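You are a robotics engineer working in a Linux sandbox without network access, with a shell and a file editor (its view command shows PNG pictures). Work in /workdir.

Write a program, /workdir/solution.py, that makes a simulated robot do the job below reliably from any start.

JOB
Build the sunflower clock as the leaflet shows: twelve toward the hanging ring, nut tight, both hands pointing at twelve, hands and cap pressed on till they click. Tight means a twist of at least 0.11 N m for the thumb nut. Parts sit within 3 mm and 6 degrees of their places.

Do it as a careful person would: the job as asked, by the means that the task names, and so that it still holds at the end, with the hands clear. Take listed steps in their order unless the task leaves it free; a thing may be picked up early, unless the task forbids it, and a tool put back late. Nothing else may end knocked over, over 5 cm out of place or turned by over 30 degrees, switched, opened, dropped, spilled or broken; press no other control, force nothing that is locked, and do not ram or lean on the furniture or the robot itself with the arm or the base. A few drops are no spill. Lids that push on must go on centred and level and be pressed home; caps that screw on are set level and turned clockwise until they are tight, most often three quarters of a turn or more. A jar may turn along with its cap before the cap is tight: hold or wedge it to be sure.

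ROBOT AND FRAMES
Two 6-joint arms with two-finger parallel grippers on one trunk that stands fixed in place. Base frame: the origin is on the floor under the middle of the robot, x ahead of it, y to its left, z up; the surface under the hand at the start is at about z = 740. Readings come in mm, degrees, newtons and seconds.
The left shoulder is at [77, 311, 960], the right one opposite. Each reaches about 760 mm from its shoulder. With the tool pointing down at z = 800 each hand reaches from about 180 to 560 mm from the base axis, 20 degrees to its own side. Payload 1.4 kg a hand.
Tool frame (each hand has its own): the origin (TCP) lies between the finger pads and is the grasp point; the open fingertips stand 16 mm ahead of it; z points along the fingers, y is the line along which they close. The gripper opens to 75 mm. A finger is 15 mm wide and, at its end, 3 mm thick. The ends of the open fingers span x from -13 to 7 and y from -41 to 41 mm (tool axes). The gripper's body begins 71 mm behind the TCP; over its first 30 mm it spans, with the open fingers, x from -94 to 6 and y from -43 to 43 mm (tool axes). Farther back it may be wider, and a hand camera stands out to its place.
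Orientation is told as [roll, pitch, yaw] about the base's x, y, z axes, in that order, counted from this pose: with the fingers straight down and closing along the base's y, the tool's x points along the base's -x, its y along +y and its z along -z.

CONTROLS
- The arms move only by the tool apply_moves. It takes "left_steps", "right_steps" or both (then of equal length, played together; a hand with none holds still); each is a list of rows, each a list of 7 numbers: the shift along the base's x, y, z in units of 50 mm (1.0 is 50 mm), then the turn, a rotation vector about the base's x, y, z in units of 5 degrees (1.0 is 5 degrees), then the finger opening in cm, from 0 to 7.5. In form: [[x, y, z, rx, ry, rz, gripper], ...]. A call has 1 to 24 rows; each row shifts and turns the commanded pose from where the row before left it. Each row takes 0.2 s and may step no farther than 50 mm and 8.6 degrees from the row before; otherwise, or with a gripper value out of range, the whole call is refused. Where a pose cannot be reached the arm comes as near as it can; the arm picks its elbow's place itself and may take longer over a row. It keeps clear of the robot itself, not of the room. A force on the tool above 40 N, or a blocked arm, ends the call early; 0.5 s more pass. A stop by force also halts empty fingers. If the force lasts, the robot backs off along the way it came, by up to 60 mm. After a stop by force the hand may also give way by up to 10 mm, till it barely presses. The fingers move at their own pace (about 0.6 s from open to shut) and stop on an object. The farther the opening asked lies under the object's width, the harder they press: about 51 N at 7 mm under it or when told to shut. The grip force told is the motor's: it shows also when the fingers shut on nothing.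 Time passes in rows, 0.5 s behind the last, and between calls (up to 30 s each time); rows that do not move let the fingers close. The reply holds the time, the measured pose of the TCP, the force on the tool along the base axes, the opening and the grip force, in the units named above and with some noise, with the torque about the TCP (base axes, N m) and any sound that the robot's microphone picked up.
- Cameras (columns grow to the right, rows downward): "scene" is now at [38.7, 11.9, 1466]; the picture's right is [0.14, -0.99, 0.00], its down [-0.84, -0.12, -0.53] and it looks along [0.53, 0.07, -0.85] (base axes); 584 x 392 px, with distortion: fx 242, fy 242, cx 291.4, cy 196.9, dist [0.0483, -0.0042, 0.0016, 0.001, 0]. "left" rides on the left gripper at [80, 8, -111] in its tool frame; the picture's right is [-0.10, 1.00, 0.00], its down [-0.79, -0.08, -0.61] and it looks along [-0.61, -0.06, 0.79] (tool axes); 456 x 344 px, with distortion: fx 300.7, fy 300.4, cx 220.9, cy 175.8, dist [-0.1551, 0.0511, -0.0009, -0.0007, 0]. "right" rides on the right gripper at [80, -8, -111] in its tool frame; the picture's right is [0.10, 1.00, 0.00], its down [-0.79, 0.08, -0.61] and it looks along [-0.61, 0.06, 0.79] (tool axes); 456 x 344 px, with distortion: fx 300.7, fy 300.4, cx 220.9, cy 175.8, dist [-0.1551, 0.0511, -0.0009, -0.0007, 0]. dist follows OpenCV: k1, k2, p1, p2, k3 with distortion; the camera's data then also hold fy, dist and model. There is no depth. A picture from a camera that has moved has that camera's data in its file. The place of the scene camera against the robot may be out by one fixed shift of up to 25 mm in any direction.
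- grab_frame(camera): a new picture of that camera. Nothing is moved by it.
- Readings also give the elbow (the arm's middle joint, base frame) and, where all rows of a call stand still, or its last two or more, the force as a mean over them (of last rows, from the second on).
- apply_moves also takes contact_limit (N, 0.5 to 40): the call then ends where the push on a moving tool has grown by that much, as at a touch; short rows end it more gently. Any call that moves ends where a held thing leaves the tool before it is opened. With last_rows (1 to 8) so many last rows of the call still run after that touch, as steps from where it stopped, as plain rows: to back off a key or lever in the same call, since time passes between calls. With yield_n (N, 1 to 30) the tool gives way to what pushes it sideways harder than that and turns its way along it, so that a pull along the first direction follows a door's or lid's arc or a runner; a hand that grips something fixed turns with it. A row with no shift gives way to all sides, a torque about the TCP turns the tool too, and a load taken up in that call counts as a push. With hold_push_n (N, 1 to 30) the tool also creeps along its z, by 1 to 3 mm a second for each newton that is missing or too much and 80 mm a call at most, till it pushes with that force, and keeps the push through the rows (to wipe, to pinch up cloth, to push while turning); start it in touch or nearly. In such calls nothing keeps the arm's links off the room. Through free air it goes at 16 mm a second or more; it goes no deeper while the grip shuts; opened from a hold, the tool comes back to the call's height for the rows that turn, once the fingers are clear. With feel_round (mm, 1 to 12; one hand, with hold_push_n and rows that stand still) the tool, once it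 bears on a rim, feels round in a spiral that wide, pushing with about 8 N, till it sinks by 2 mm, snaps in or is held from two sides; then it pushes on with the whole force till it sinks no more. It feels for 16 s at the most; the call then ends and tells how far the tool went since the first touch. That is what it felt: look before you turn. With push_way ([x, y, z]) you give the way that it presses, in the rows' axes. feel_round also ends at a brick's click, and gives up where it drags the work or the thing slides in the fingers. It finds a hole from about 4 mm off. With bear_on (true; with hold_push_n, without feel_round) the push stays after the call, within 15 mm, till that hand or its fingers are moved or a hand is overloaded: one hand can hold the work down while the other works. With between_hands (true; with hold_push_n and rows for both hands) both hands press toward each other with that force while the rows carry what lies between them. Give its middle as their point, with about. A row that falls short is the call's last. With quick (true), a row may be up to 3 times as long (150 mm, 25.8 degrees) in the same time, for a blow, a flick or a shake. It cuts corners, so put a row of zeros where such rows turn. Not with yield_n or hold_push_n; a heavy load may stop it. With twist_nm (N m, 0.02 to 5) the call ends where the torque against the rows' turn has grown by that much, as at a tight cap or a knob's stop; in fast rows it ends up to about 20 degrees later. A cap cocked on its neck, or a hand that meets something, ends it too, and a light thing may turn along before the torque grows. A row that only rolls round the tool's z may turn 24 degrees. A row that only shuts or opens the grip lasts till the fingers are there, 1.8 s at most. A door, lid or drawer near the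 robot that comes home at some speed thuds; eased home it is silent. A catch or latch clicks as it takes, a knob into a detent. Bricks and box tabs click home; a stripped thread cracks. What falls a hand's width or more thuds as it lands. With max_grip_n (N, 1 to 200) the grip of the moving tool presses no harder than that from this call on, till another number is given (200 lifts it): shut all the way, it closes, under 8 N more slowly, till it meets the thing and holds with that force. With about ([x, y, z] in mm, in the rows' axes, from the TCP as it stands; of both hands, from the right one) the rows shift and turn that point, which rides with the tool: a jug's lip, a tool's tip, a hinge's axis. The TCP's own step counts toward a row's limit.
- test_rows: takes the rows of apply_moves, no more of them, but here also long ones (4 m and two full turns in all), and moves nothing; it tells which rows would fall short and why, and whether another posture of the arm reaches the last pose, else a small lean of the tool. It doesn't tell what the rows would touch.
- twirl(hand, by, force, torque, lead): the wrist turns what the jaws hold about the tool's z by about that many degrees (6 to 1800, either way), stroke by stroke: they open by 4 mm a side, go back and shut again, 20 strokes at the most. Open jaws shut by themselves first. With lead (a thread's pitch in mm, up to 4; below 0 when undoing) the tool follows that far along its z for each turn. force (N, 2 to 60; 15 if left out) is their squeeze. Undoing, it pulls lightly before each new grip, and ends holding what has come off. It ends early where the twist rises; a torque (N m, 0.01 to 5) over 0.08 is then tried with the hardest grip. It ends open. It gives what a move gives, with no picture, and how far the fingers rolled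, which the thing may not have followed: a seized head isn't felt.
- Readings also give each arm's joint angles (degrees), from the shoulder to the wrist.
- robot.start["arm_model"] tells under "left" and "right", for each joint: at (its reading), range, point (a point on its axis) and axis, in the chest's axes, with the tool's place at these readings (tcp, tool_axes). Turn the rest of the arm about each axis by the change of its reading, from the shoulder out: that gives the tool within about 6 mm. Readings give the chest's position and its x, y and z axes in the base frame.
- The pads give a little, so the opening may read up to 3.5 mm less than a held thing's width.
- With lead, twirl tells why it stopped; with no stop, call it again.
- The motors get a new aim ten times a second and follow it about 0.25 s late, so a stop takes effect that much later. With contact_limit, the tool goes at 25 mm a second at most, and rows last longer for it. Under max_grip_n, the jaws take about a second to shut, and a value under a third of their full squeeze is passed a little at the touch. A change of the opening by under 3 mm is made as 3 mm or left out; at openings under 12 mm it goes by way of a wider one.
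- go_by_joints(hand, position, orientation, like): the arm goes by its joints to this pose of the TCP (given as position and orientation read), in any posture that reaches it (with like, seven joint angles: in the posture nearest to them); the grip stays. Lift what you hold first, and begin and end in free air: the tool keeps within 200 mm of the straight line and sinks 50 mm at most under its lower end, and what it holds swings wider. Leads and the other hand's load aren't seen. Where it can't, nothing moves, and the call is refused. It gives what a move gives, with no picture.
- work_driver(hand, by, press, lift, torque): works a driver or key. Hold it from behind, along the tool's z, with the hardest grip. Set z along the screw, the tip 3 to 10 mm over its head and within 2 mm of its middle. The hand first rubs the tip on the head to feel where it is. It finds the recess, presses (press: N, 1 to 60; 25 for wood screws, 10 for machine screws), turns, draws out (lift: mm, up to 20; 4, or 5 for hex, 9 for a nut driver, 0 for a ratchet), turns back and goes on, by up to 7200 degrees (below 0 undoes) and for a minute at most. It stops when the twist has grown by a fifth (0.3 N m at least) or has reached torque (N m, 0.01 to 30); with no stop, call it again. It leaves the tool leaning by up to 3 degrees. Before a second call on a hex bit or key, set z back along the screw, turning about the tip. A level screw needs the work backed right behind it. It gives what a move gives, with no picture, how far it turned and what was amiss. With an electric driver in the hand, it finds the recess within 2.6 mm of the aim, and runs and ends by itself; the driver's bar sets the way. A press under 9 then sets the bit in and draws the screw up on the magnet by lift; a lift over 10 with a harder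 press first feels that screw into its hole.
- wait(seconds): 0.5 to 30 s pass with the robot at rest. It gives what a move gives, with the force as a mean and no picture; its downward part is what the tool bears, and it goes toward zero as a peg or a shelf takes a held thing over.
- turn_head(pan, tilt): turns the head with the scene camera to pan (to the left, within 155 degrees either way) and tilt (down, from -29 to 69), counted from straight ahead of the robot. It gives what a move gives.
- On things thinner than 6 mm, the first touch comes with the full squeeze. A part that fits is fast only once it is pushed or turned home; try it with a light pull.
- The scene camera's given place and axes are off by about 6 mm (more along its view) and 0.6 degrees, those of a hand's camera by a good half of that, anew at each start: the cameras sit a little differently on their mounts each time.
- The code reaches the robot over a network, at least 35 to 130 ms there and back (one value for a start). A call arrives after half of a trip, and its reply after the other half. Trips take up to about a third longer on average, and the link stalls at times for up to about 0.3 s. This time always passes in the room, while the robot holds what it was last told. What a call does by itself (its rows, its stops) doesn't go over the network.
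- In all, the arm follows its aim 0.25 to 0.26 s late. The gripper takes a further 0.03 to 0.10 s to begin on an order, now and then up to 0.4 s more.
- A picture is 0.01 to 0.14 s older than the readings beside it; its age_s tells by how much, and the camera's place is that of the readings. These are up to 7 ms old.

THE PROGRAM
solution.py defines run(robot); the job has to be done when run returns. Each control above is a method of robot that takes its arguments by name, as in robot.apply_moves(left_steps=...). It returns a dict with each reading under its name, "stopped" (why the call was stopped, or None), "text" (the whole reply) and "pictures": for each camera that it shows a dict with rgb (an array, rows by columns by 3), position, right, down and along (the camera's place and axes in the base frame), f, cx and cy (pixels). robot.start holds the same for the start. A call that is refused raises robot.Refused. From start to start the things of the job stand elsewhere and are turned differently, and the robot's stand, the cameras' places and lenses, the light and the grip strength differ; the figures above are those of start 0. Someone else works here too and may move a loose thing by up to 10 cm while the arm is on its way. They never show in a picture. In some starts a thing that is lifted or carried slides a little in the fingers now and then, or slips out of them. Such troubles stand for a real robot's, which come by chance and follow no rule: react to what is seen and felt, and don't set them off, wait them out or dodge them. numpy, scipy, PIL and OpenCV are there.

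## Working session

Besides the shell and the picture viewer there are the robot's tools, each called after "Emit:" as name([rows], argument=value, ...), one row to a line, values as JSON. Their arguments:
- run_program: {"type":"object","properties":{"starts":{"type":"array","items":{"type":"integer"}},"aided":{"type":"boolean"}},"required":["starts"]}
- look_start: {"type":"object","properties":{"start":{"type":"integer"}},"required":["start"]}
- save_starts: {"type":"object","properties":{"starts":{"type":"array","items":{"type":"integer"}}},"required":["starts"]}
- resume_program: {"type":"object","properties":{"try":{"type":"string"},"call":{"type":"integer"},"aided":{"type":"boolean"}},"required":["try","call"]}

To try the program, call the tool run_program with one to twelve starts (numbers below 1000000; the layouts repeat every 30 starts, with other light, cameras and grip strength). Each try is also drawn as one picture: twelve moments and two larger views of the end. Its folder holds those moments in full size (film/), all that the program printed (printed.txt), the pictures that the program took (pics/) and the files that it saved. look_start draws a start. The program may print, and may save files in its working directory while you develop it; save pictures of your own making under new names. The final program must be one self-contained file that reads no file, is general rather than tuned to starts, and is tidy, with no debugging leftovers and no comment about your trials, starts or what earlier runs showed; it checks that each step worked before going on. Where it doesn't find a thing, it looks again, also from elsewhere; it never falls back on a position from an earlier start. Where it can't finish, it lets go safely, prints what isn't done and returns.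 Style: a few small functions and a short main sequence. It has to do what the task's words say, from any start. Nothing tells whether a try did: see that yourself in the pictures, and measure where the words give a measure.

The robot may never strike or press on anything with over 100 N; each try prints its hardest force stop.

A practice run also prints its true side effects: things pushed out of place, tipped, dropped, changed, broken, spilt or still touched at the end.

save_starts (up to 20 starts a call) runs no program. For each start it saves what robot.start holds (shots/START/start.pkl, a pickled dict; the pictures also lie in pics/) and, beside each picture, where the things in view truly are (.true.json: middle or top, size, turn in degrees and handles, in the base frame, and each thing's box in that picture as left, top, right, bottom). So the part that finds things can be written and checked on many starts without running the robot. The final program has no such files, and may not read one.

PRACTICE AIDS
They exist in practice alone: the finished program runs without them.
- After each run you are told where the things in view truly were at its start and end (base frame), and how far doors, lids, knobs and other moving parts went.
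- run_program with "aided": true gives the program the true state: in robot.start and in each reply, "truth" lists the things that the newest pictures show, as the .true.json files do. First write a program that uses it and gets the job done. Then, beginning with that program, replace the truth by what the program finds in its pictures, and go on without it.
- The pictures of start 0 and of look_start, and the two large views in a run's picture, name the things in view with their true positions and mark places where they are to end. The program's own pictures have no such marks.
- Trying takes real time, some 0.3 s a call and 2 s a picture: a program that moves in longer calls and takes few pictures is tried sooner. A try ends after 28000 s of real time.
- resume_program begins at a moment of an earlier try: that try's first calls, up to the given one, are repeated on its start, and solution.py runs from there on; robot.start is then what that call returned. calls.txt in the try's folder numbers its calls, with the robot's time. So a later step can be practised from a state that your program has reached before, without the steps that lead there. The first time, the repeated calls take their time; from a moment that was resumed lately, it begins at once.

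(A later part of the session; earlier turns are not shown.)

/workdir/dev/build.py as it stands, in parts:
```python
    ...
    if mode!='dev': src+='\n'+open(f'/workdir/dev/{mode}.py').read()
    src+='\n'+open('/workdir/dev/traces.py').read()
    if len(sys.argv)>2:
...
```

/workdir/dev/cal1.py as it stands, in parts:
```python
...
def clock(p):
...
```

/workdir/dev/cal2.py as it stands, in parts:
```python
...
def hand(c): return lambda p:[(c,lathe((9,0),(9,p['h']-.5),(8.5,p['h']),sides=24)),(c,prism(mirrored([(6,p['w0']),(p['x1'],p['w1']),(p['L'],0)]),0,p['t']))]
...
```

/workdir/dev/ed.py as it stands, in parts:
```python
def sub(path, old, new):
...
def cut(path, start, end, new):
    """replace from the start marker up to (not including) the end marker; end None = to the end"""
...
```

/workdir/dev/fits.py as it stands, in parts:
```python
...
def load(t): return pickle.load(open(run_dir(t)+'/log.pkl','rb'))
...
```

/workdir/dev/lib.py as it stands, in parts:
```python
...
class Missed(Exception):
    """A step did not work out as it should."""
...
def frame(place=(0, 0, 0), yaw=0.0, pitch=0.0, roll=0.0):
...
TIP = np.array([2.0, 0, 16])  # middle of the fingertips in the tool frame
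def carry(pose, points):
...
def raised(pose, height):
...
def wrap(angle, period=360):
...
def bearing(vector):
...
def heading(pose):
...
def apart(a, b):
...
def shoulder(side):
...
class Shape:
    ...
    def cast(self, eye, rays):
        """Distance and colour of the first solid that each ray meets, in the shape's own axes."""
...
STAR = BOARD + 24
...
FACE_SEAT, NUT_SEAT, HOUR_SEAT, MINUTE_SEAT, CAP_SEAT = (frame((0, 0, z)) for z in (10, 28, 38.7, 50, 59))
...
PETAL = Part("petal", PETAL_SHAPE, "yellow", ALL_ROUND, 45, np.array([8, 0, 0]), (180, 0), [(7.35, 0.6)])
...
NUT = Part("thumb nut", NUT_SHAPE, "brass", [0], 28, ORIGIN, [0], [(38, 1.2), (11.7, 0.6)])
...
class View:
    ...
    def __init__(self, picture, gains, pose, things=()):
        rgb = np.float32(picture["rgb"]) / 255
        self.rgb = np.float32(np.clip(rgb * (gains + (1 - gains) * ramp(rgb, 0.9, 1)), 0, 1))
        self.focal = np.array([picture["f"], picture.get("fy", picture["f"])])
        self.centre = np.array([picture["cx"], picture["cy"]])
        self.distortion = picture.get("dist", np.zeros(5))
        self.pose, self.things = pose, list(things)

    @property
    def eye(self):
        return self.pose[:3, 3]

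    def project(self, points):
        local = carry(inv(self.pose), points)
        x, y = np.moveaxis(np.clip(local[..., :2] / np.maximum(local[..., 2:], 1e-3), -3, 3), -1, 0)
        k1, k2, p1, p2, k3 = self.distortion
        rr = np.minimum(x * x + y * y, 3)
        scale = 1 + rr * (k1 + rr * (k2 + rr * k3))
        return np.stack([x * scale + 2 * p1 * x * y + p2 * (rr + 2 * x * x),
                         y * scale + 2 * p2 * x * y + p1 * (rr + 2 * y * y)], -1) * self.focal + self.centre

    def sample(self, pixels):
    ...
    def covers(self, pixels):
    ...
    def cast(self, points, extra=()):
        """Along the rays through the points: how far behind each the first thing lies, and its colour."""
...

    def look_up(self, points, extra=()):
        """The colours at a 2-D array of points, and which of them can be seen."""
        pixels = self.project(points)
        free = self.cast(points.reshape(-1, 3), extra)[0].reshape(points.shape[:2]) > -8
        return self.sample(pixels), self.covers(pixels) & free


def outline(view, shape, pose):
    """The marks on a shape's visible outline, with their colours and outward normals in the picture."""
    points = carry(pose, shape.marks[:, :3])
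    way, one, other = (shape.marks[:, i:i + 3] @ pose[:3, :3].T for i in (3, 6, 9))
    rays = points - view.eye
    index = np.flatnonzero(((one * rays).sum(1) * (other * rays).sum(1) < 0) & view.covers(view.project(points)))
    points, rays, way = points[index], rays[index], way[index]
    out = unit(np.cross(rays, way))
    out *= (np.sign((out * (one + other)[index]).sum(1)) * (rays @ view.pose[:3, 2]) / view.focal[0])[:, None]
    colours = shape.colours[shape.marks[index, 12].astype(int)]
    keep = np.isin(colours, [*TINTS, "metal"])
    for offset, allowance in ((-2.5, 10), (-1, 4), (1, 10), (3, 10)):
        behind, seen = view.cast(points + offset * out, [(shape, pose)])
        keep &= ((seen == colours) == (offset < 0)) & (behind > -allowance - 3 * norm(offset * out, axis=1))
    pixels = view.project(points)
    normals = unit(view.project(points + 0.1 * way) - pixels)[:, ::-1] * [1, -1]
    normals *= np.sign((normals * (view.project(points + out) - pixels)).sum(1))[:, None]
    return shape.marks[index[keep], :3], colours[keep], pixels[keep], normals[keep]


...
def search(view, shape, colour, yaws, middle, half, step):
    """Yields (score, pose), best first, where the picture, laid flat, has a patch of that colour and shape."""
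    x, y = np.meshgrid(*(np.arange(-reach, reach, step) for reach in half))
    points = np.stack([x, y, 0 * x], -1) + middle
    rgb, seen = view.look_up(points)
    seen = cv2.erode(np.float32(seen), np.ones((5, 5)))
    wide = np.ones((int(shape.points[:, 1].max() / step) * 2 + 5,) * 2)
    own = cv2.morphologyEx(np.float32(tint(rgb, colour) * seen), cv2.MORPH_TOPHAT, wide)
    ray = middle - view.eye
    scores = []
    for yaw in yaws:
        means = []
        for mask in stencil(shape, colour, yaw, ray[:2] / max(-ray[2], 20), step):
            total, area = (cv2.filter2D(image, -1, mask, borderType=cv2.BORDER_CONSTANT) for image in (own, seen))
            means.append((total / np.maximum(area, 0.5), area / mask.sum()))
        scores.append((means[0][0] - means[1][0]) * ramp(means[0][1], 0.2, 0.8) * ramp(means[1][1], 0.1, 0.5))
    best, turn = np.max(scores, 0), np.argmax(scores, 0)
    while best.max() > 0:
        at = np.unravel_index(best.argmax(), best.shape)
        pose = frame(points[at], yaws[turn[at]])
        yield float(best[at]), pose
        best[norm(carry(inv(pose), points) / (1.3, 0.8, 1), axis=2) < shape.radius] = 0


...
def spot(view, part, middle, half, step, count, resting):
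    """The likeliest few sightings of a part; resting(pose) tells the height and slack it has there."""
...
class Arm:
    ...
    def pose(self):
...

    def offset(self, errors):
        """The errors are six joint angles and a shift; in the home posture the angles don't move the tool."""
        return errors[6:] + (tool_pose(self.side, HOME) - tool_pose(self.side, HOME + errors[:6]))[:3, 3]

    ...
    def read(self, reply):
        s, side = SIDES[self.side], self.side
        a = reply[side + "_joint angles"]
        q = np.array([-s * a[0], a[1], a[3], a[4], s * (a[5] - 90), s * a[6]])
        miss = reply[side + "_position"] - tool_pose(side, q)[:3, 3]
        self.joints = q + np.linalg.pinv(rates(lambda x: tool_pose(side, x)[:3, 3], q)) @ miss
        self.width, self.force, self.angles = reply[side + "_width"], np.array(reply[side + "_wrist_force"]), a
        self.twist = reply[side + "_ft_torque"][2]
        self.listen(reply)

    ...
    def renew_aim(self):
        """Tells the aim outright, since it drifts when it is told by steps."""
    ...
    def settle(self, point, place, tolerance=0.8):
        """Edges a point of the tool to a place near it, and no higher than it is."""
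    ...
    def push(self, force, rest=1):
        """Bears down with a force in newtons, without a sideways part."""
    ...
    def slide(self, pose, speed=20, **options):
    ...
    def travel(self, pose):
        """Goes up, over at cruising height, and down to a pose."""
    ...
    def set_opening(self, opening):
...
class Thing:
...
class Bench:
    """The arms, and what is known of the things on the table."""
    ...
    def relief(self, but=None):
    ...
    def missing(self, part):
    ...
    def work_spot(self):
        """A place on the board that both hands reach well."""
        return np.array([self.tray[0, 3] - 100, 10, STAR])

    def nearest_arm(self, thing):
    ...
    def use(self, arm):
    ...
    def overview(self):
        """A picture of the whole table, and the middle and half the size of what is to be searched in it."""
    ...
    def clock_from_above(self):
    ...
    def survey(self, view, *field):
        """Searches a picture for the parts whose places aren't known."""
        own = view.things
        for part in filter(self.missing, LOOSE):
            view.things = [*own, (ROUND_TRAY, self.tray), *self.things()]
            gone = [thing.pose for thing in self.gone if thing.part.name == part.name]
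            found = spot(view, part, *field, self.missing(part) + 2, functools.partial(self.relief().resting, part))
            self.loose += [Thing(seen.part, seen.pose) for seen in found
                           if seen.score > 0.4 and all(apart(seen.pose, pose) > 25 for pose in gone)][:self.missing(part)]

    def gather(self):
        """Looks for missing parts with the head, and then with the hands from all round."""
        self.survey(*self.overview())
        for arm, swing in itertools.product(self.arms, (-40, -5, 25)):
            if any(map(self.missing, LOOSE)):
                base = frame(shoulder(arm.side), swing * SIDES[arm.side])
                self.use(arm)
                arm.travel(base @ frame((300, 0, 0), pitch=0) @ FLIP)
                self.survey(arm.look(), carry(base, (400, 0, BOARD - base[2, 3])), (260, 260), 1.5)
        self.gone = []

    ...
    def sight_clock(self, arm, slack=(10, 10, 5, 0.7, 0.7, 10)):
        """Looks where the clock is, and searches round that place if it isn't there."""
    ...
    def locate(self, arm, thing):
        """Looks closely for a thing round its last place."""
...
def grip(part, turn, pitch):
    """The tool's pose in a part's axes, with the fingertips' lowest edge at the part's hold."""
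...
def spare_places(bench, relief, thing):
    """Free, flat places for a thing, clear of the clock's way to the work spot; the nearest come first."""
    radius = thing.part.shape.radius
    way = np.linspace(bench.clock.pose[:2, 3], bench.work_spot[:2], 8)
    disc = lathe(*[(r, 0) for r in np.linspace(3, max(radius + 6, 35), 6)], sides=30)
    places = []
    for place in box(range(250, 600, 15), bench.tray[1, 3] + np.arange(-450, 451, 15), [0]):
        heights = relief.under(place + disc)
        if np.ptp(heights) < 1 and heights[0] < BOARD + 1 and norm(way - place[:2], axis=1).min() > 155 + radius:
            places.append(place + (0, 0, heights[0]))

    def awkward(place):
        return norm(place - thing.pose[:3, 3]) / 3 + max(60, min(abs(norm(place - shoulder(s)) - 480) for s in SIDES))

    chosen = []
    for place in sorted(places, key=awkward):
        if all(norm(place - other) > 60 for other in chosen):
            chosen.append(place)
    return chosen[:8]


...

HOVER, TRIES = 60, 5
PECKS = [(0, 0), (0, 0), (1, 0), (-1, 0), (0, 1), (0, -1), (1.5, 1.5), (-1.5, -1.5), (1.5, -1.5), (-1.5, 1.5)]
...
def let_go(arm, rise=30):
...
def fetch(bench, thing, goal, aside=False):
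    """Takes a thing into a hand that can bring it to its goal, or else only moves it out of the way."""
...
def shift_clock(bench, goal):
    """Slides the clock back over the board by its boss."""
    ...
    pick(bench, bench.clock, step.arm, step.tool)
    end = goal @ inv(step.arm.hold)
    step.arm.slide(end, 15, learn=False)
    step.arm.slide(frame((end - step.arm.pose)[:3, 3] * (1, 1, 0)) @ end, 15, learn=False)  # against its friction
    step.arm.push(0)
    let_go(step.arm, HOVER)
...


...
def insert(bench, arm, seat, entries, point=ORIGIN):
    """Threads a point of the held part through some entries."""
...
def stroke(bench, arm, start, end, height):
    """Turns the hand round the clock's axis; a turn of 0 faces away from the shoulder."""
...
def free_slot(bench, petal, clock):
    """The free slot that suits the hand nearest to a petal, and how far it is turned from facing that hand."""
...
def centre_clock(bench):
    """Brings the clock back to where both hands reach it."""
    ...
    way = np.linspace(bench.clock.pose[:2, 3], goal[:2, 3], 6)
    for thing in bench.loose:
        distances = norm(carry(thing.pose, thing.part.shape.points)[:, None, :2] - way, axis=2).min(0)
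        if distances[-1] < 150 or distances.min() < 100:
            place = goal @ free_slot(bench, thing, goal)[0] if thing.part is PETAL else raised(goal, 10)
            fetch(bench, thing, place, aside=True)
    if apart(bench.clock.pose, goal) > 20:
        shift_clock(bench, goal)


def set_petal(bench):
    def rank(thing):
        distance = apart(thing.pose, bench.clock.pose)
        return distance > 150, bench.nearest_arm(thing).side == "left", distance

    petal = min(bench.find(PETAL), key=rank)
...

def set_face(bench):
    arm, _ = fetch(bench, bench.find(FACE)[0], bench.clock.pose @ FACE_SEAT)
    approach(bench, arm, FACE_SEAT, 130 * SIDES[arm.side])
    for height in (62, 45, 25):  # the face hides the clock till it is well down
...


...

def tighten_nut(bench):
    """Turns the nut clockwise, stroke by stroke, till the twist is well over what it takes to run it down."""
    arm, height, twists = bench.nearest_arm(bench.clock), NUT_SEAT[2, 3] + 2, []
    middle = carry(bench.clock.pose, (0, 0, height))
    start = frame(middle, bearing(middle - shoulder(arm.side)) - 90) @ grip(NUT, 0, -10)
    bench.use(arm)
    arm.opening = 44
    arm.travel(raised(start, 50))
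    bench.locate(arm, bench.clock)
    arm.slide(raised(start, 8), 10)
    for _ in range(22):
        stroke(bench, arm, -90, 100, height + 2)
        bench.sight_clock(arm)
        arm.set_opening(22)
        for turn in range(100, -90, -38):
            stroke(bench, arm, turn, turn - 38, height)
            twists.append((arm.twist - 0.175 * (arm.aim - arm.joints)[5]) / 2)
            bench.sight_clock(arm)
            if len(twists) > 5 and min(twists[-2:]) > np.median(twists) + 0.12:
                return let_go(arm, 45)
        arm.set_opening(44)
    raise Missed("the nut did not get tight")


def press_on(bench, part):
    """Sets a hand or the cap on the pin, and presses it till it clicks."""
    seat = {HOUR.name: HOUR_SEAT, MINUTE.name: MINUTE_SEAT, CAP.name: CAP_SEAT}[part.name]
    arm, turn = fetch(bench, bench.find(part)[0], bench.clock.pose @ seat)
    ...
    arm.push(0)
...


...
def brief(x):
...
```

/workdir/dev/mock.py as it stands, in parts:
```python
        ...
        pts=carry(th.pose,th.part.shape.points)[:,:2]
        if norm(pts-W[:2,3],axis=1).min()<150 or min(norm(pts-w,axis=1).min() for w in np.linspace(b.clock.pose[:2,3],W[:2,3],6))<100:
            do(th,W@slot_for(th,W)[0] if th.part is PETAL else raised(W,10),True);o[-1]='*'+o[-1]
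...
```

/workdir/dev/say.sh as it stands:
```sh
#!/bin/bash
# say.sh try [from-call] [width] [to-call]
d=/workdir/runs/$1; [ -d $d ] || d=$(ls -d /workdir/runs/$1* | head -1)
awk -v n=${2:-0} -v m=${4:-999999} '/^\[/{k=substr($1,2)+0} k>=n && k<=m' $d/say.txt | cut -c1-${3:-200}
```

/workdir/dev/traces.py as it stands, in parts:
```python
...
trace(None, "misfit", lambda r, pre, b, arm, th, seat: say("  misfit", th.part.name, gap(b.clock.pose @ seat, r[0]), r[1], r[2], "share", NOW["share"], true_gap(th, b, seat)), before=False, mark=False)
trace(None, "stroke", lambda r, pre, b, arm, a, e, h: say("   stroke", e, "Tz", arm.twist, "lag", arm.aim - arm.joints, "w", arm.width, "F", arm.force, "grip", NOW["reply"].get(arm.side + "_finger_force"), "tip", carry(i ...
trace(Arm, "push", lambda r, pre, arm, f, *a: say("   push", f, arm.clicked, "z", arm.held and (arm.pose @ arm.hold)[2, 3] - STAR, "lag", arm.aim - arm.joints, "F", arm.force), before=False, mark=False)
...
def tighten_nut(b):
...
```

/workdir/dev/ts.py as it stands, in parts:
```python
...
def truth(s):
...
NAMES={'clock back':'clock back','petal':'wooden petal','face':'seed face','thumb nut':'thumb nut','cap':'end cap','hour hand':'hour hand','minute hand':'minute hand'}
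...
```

```bash
cd /workdir/dev; ./say.sh 032_start3 38 700 63 | grep -v edge; ./say.sh 032_start5 0 200 | grep -A6 "left the tool" | cut -c1-600 | head -20
```

```text
[38 52s] gather 
[39 52s] survey missing [] tray [560.5 108.7 749.    0.3] clock [555.3 107.3 774.    0.5] face[ 627.5 -140.9  750.4   88.2] petal[232.7 -41.  739.5  50.6] petal[682.8 517.4 747.   39.3] petal[445.9 325.4 748.9 146.1] petal[ 290.4  264.8  740.1 -101. ] petal[ 513.  -117.6  748.2  -90. ] petal[531.4 471.  748.7  92.3] petal[586.1 334.  748.7  89.9] petal[688.9 334.2 749.3  98.2] hour hand[ 445.1 -228.7  748.3   -1.8] minute hand[ 562.2 -255.4  749.6    0.8] cap[346.9 419.7 739.1   0.1] thumb nut[481.1 522.  746.3  -0.3]
[39 52s] centre_clock 
[39 52s] fetch  petal[ 513.  -117.6  748.2  -90. ] [493.6 -68.3 773.  -67. ]
[43 64s]   located petal[ 512.4 -119.3  746.7  -88.8] tilt 0.07 true [510.0, -119.0, 754.0] -90.0 tilt 0
[43 64s]   -> move R tool[ 512.6 -128.1  763.5   91.2] lean 10 to[ 295.  -116.3  740.  -120. ]
[43 64s] lift  petal[ 512.4 -119.3  746.7  -88.8] R [ 512.6 -128.1  763.5  -88.8]
[45 66s]   sight petal[ 513.2 -121.   746.2  -88.9] 1.0
[52 74s]   picked at [6.9 3.4 3. ] w 43.5 F [-5.3 -2.4  3. ]
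[53 74s]   hold [-6.3  0.  18.3] d [-1.6  3.3 -0.5  0.2 -1.2  1.1] share 0.88 at [ 516.  -120.5  748.   -87.8] tilt 1.19 true [513.0, -119.0, 754.0] -89.0 tilt 0
[54 76s] set_down R [ 295.  -116.3  740.  -120. ]
[55 78s]    >> apply_moves stopped in row 7 (right hand): the held thing left the tool; the commanded pose is now the measured one
[55 78s]   MISSED in set_down the right arm was stopped: stopped in row 7 (right hand): the held thing left the tool; the commanded pose is now the measured one
[55 78s] free_hand  L
[57 80s] free_hand  R
[59 83s] gather 
[62 89s] survey missing [] tray [560.5 108.7 749.    0.3] clock [555.3 107.3 774.    0.5] face[ 627.5 -140.9  750.4   88.2] petal[232.7 -41.  739.5  50.6] petal[682.8 517.4 747.   39.3] petal[445.9 325.4 748.9 146.1] petal[ 290.4  264.8  740.1 -101. ] petal[531.4 471.  748.7  92.3] petal[586.1 334.  748.7  89.9] petal[688.9 334.2 749.3  98.2] hour hand[ 445.1 -228.7  748.3   -1.8] minute hand[ 562.2 -255.4  749.6    0.8] cap[346.9 419.7 739.1   0.1] thumb nut[481.1 522.  746.3  -0.3] petal[232.3 -41.4 743.1  50.1]
[62 89s] centre_clock 
[62 89s] shift_clock  [460.5  10.  773.    0.5]
[76 120s]    >> apply_moves stopped in row 6 (left hand): the held thing left the tool; the commanded pose is now the measured one
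[76 120s]   MISSED in set_down the left arm was stopped: stopped in row 6 (left hand): the held thing left the tool; the commanded pose is now the measured one
[76 120s] free_hand  L
[78 123s] free_hand  R
[80 125s] gather 
[83 131s] survey missing [] tray [560.8 107.7 749.    0.1] clock [555.4 107.4 775.1   0.3] face[ 631.3 -132.4  751.     0.2] petal[ 293.6 -134.   737.8 -120.1] petal[407.2 303.6 745.8  36.7] petal[ 55
[83 131s] centre_clock 
[83 131s] shift_clock  [460.8  10.  773.    0.3]
```

```bash
cd /workdir/dev; python3 - <<'E'
from ed import *
cut('c','    def look_up(self','def outline(','''    def look_up(self, points, room=-8):
        """The colours at a 2-D array of points, and which of them are in view with some room behind them."""
        pixels = self.project(points)
        free = self.cast(points.reshape(-1, 3))[0].reshape(points.shape[:2]) > room
        return self.sample(pixels), self.covers(pixels) & free


''')
sub('c','''    rgb, seen = view.look_up(points)
    seen = cv2.erode''','''    rgb, seen = view.look_up(points, 15)
    seen = cv2.erode''')
cut('e','''            gone = [thing.pose for thing in self.gone''','    def gather(','''            for seen in spot(view, part, *field, self.missing(part) + 2, functools.partial(self.relief().resting, part)):
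                known = [thing.pose for thing in self.gone + self.loose if thing.part.name == part.name]
                if seen.score > 0.4 and self.missing(part) and all(apart(seen.pose, pose) > 20 for pose in known):
                    self.loose.append(Thing(seen.part, seen.pose))

''')
sub('e','''        if all(norm(place - other) > 60 for other in chosen):
            chosen.append(place)
    return chosen[:8]''','''        if all(norm(place - other) > 50 for other in chosen):
            chosen.append(place)
    return chosen''')
sub('e','self.tray[0, 3] - 100, 10, STAR','self.tray[0, 3] - 108, 10, STAR')
sub('d','''        self.twist = reply[side + "_ft_torque"][2]
''','''        self.torque = reply[side + "_ft_torque"][2]
''')
sub('d','''    def offset(self, errors):''','''    @property
    def twist(self):
        """The clockwise twist of the wrist in N m, friction included: the mean of what its motor and its lag tell."""
        return (self.torque - 0.175 * (self.aim - self.joints)[5]) / 2

    def offset(self, errors):''')
cut('f','''    end = goal @ inv(step.arm.hold)''','''    step.arm.push(0)''','''    aim = end = goal @ inv(step.arm.hold)
    for _ in range(3):
        step.arm.slide(aim, 15, learn=False)
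        if apart(step.arm.pose, end) < 6:
            break
        aim = frame((end - step.arm.pose)[:3, 3] * (1, 1, 0)) @ aim
''')
cut('f','def tighten_nut(bench):','def press_on(','''def tighten_nut(bench):
    """Turns the nut clockwise, stroke by stroke, till the twist stays well over that of the empty hand."""
    arm, height, idle, twists = bench.nearest_arm(bench.clock), NUT_SEAT[2, 3] + 2, [], [0]
    middle = carry(bench.clock.pose, (0, 0, height))
    start = frame(middle, bearing(middle - shoulder(arm.side)) - 90) @ grip(NUT, 0, -10)
    bench.use(arm)
    arm.opening = 46
    arm.travel(raised(start, 50))
    bench.locate(arm, bench.clock)
    arm.slide(raised(start, 8), 10)
    for _ in range(22):
        stroke(bench, arm, -90, 100, height + 4)
        idle.append(-arm.twist)
        arm.renew_aim()
        bench.sight_clock(arm)
        arm.settle(TIP, carry(bench.clock.pose, (0, 0, height)), 2)
        arm.set_opening(22)
        for turn in range(100, -90, -32):
            stroke(bench, arm, turn, turn - 32, height - 5)
            twists.append(arm.twist - np.median(idle))
            if min(twists[-2:]) > TIGHT:
                return let_go(arm, 45)
        arm.set_opening(46)
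    raise Missed("the nut did not get tight")


''')
sub('f','HOVER, TRIES = 60, 5','HOVER, TRIES, TIGHT = 60, 5, 0.14')
sub('f','''    if apart(bench.clock.pose, goal) > 20:''','''    if apart(bench.clock.pose, goal) > 15:''')
sub('f','''def set_face(bench):
''','''def set_face(bench):
    centre_clock(bench)
''')
sub('f','''    for thing in bench.loose:
        distances = norm(carry(thing.pose, thing.part.shape.points)[:, None, :2] - way, axis=2).min(0)
        if distances[-1] < 150 or distances.min() < 100:
            place = goal @ free_slot(bench, thing, goal)[0] if thing.part is PETAL else raised(goal, 10)
            fetch(bench, thing, place, aside=True)
    if apart(bench.clock.pose, goal) > 15:
        shift_clock(bench, goal)
''','''    if apart(bench.clock.pose, goal) < 15:
        return
    for thing in bench.loose:
        distances = norm(carry(thing.pose, thing.part.shape.points)[:, None, :2] - way, axis=2).min(0)
        if distances[-1] < 150 or distances.min() < 100:
            place = goal @ free_slot(bench, thing, goal)[0] if thing.part is PETAL else raised(goal, 10)
            fetch(bench, thing, place, aside=True)
    shift_clock(bench, goal)
''')
sub('f','''        return distance > 150, bench.nearest_arm(thing).side == "left", distance
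''','''        side = bench.nearest_arm(thing).side
        return distance > 150, side == "left", apart(thing.pose, frame(shoulder(side)))
''')
s=open('traces.py').read()
s=s.replace('"Tz", arm.twist, "lag"','"tw", arm.twist, "Tz", arm.torque, "lag"')
open('traces.py','w').write(s)
E
cat > tsurvey.py <<'E'
import sys;sys.path.insert(0,'/workdir/dev')
from ts import *
for s in map(int,sys.argv[1:] or range(30)):
    t0=time.time();d=pickle.load(open(f'/workdir/shots/{s}/start.pkl','rb'))
    class R:
        start=d
        def grab_frame(camera): return d
    b=Bench(R);b.use=lambda a:None;T=truth(s)
    try:
        b.clock.pose=b.clock_from_above();b.survey(*b.overview())
    except Missed as e: print(s,e);continue
    c=[t for t in T if t['name']=='clock back'][0];C=frame((*c['centre'][:2],STAR),c['yaw']+90)@frame((-12,0,0))
    sh=C[:3,3]-b.clock.pose[:3,3];o=[f"yaw {wrap(heading(b.clock.pose)-heading(C)):.0f}"]
    left=[t for t in T if t['name'] in NAMES.values() and t['name']!='clock back']
    for th in b.loose:
        m=[t for t in left if t['name']==NAMES[th.part.name] and norm((th.pose[:3,3]+sh-t['centre'])[:2])<40]
        if not m: o.append('FALSE '+brief(th));continue
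        left.remove(m[0])
        e=wrap(heading(th.pose)-m[0]['yaw']-(0 if th.part is PETAL else 90))
        if len(th.part.turns)>1 and abs(e)>12 and th.part.upright: o.append(f'{th.part.name} turned {e:.0f}')
    if len(o)>1 or left or abs(wrap(heading(b.clock.pose)-heading(C)))>3: print(s,*o,*['MISS '+t['name']+str(t['centre']) for t in left],round(time.time()-t0,1),sep=' | ')
E
python3 build.py lib; python3 mock.py 3 16 | cut -c1-200 & python3 tsurvey.py; wait
```

```text
3 13 *p r10|clo l22|p D60>27 r25 D169>0 r25 D169>0 r25 D169>0 r25 D169>0 r25 D169>0 r25 D169>0 r25 FAIL|p r10|p l10|p l10|p l10|p D99>82 l15 l10|clo l10|p D174>162 l40 l10|p D172>35 l51 l40 l10|fac r3
16 3 clo l33|p r9|p r22|p D98>42 l37 l16 l10|p l10|p D139>121 l15 l3|p l22|clo l10|p D155>142 l33 l10|p D172>160 l51 l10|fac r22|thu l10|hou r10|cap l10 110
0 | yaw 1 | MISS wooden petal[447.0, -310.0, 754.0] | MISS minute hand[558.0, -254.0, 753.0] | 4.3
2 | yaw 0 | MISS hour hand[447.0, -226.0, 753.0] | MISS minute hand[567.0, -253.0, 753.0] | 3.9
3 | yaw 0 | petal turned 180 | MISS minute hand[581.0, -255.0, 753.0] | 4.3
4 | yaw 0 | MISS seed face[615.0, -130.0, 758.0] | MISS hour hand[461.0, -230.0, 753.0] | 3.5
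5 | yaw 0 | MISS seed face[630.0, -135.0, 758.0] | 3.5
7 | yaw 0 | MISS minute hand[581.0, -255.0, 753.0] | 3.5
8 | yaw 0 | MISS wooden petal[487.0, -131.0, 754.0] | 3.4
10 | yaw -0 | MISS wooden petal[425.0, -323.0, 753.0] | MISS minute hand[581.0, -255.0, 753.0] | 3.4
12 | yaw -1 | MISS seed face[630.0, -135.0, 758.0] | MISS hour hand[461.0, -230.0, 753.0] | 3.4
15 | yaw 1 | MISS wooden petal[474.0, -316.0, 754.0] | MISS minute hand[581.0, -255.0, 753.0] | 3.5
16 | yaw 1 | MISS wooden petal[517.0, -423.0, 752.0] | 3.4
17 | yaw -0 | MISS seed face[625.0, -166.0, 758.0] | 3.4
19 | yaw 0 | MISS wooden petal[727.0, 468.0, 752.0] | MISS wooden petal[493.0, -166.0, 754.0] | MISS seed face[613.0, -184.0, 758.0] | 3.3
20 | yaw 0 | MISS minute hand[581.0, -255.0, 753.0] | 3.6
21 | yaw -0 | MISS minute hand[581.0, -255.0, 753.0] | 3.6
22 | yaw 0 | MISS wooden petal[439.0, -315.0, 753.0] | 3.5
23 | yaw 0 | MISS minute hand[581.0, -255.0, 753.0] | 3.6
24 | yaw 0 | MISS seed face[630.0, -135.0, 758.0] | 3.5
25 | yaw 1 | MISS wooden petal[432.0, -315.0, 754.0] | 3.4
26 | yaw 1 | petal turned -18 | hour hand turned -29 | MISS seed face[608.0, -129.0, 758.0] | 3.4
27 | yaw 0 | MISS wooden petal[421.0, -311.0, 754.0] | 3.4
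29 | yaw -0 | MISS minute hand[581.0, -255.0, 753.0] | 3.4
```

```bash
cd /workdir/dev; python3 - <<'E'
from ed import *
sub('f','''        if distances[-1] < 150 or distances.min() < 100:
''','''        room = 150 if thing.pose[0, 3] > 280 else 250  # near the stand, the hand has to lean toward the clock
        if distances[-1] < room or distances.min() < 100:
''')
s=open('mock.py').read()
s=s.replace("min()<150 or","min()<(150 if th.pose[0,3]>280 else 250) or")
open('mock.py','w').write(s)
E
python3 build.py dev; python3 mock.py 3 4 25 | cut -c1-200
```

```text
3 2 *p l28|*p r10|clo l22|p r10|p l10|p r3|p l10|p l10|clo l10|p D99>82 l15 l10|clo l10|p D174>162 l40 l10|p D172>35 l51 l40 l10|fac r33|thu l10|hou r10 r22|min r10 r22|cap l10 166
4 2 *p l37|*p r17|*p r10|clo l22|p r10|p r10|p l10|p l10|p D99>82 l15 l10|p l33 l10|clo l10|p D175>161 l33 l10 l10|p D176>109 l55 D174>162 l40 l10|fac r33|thu l10|hou r10|cap l10 110
25 1 *p l16|*p r10|clo l22|p r10|p r10|p l10|p l10 l10|p D100>83 l15 l10|p l22|clo l10|p D173>162 l46 l10|p D172>162 l51 l10|fac r33|thu l10|hou r10|cap l10 110
```

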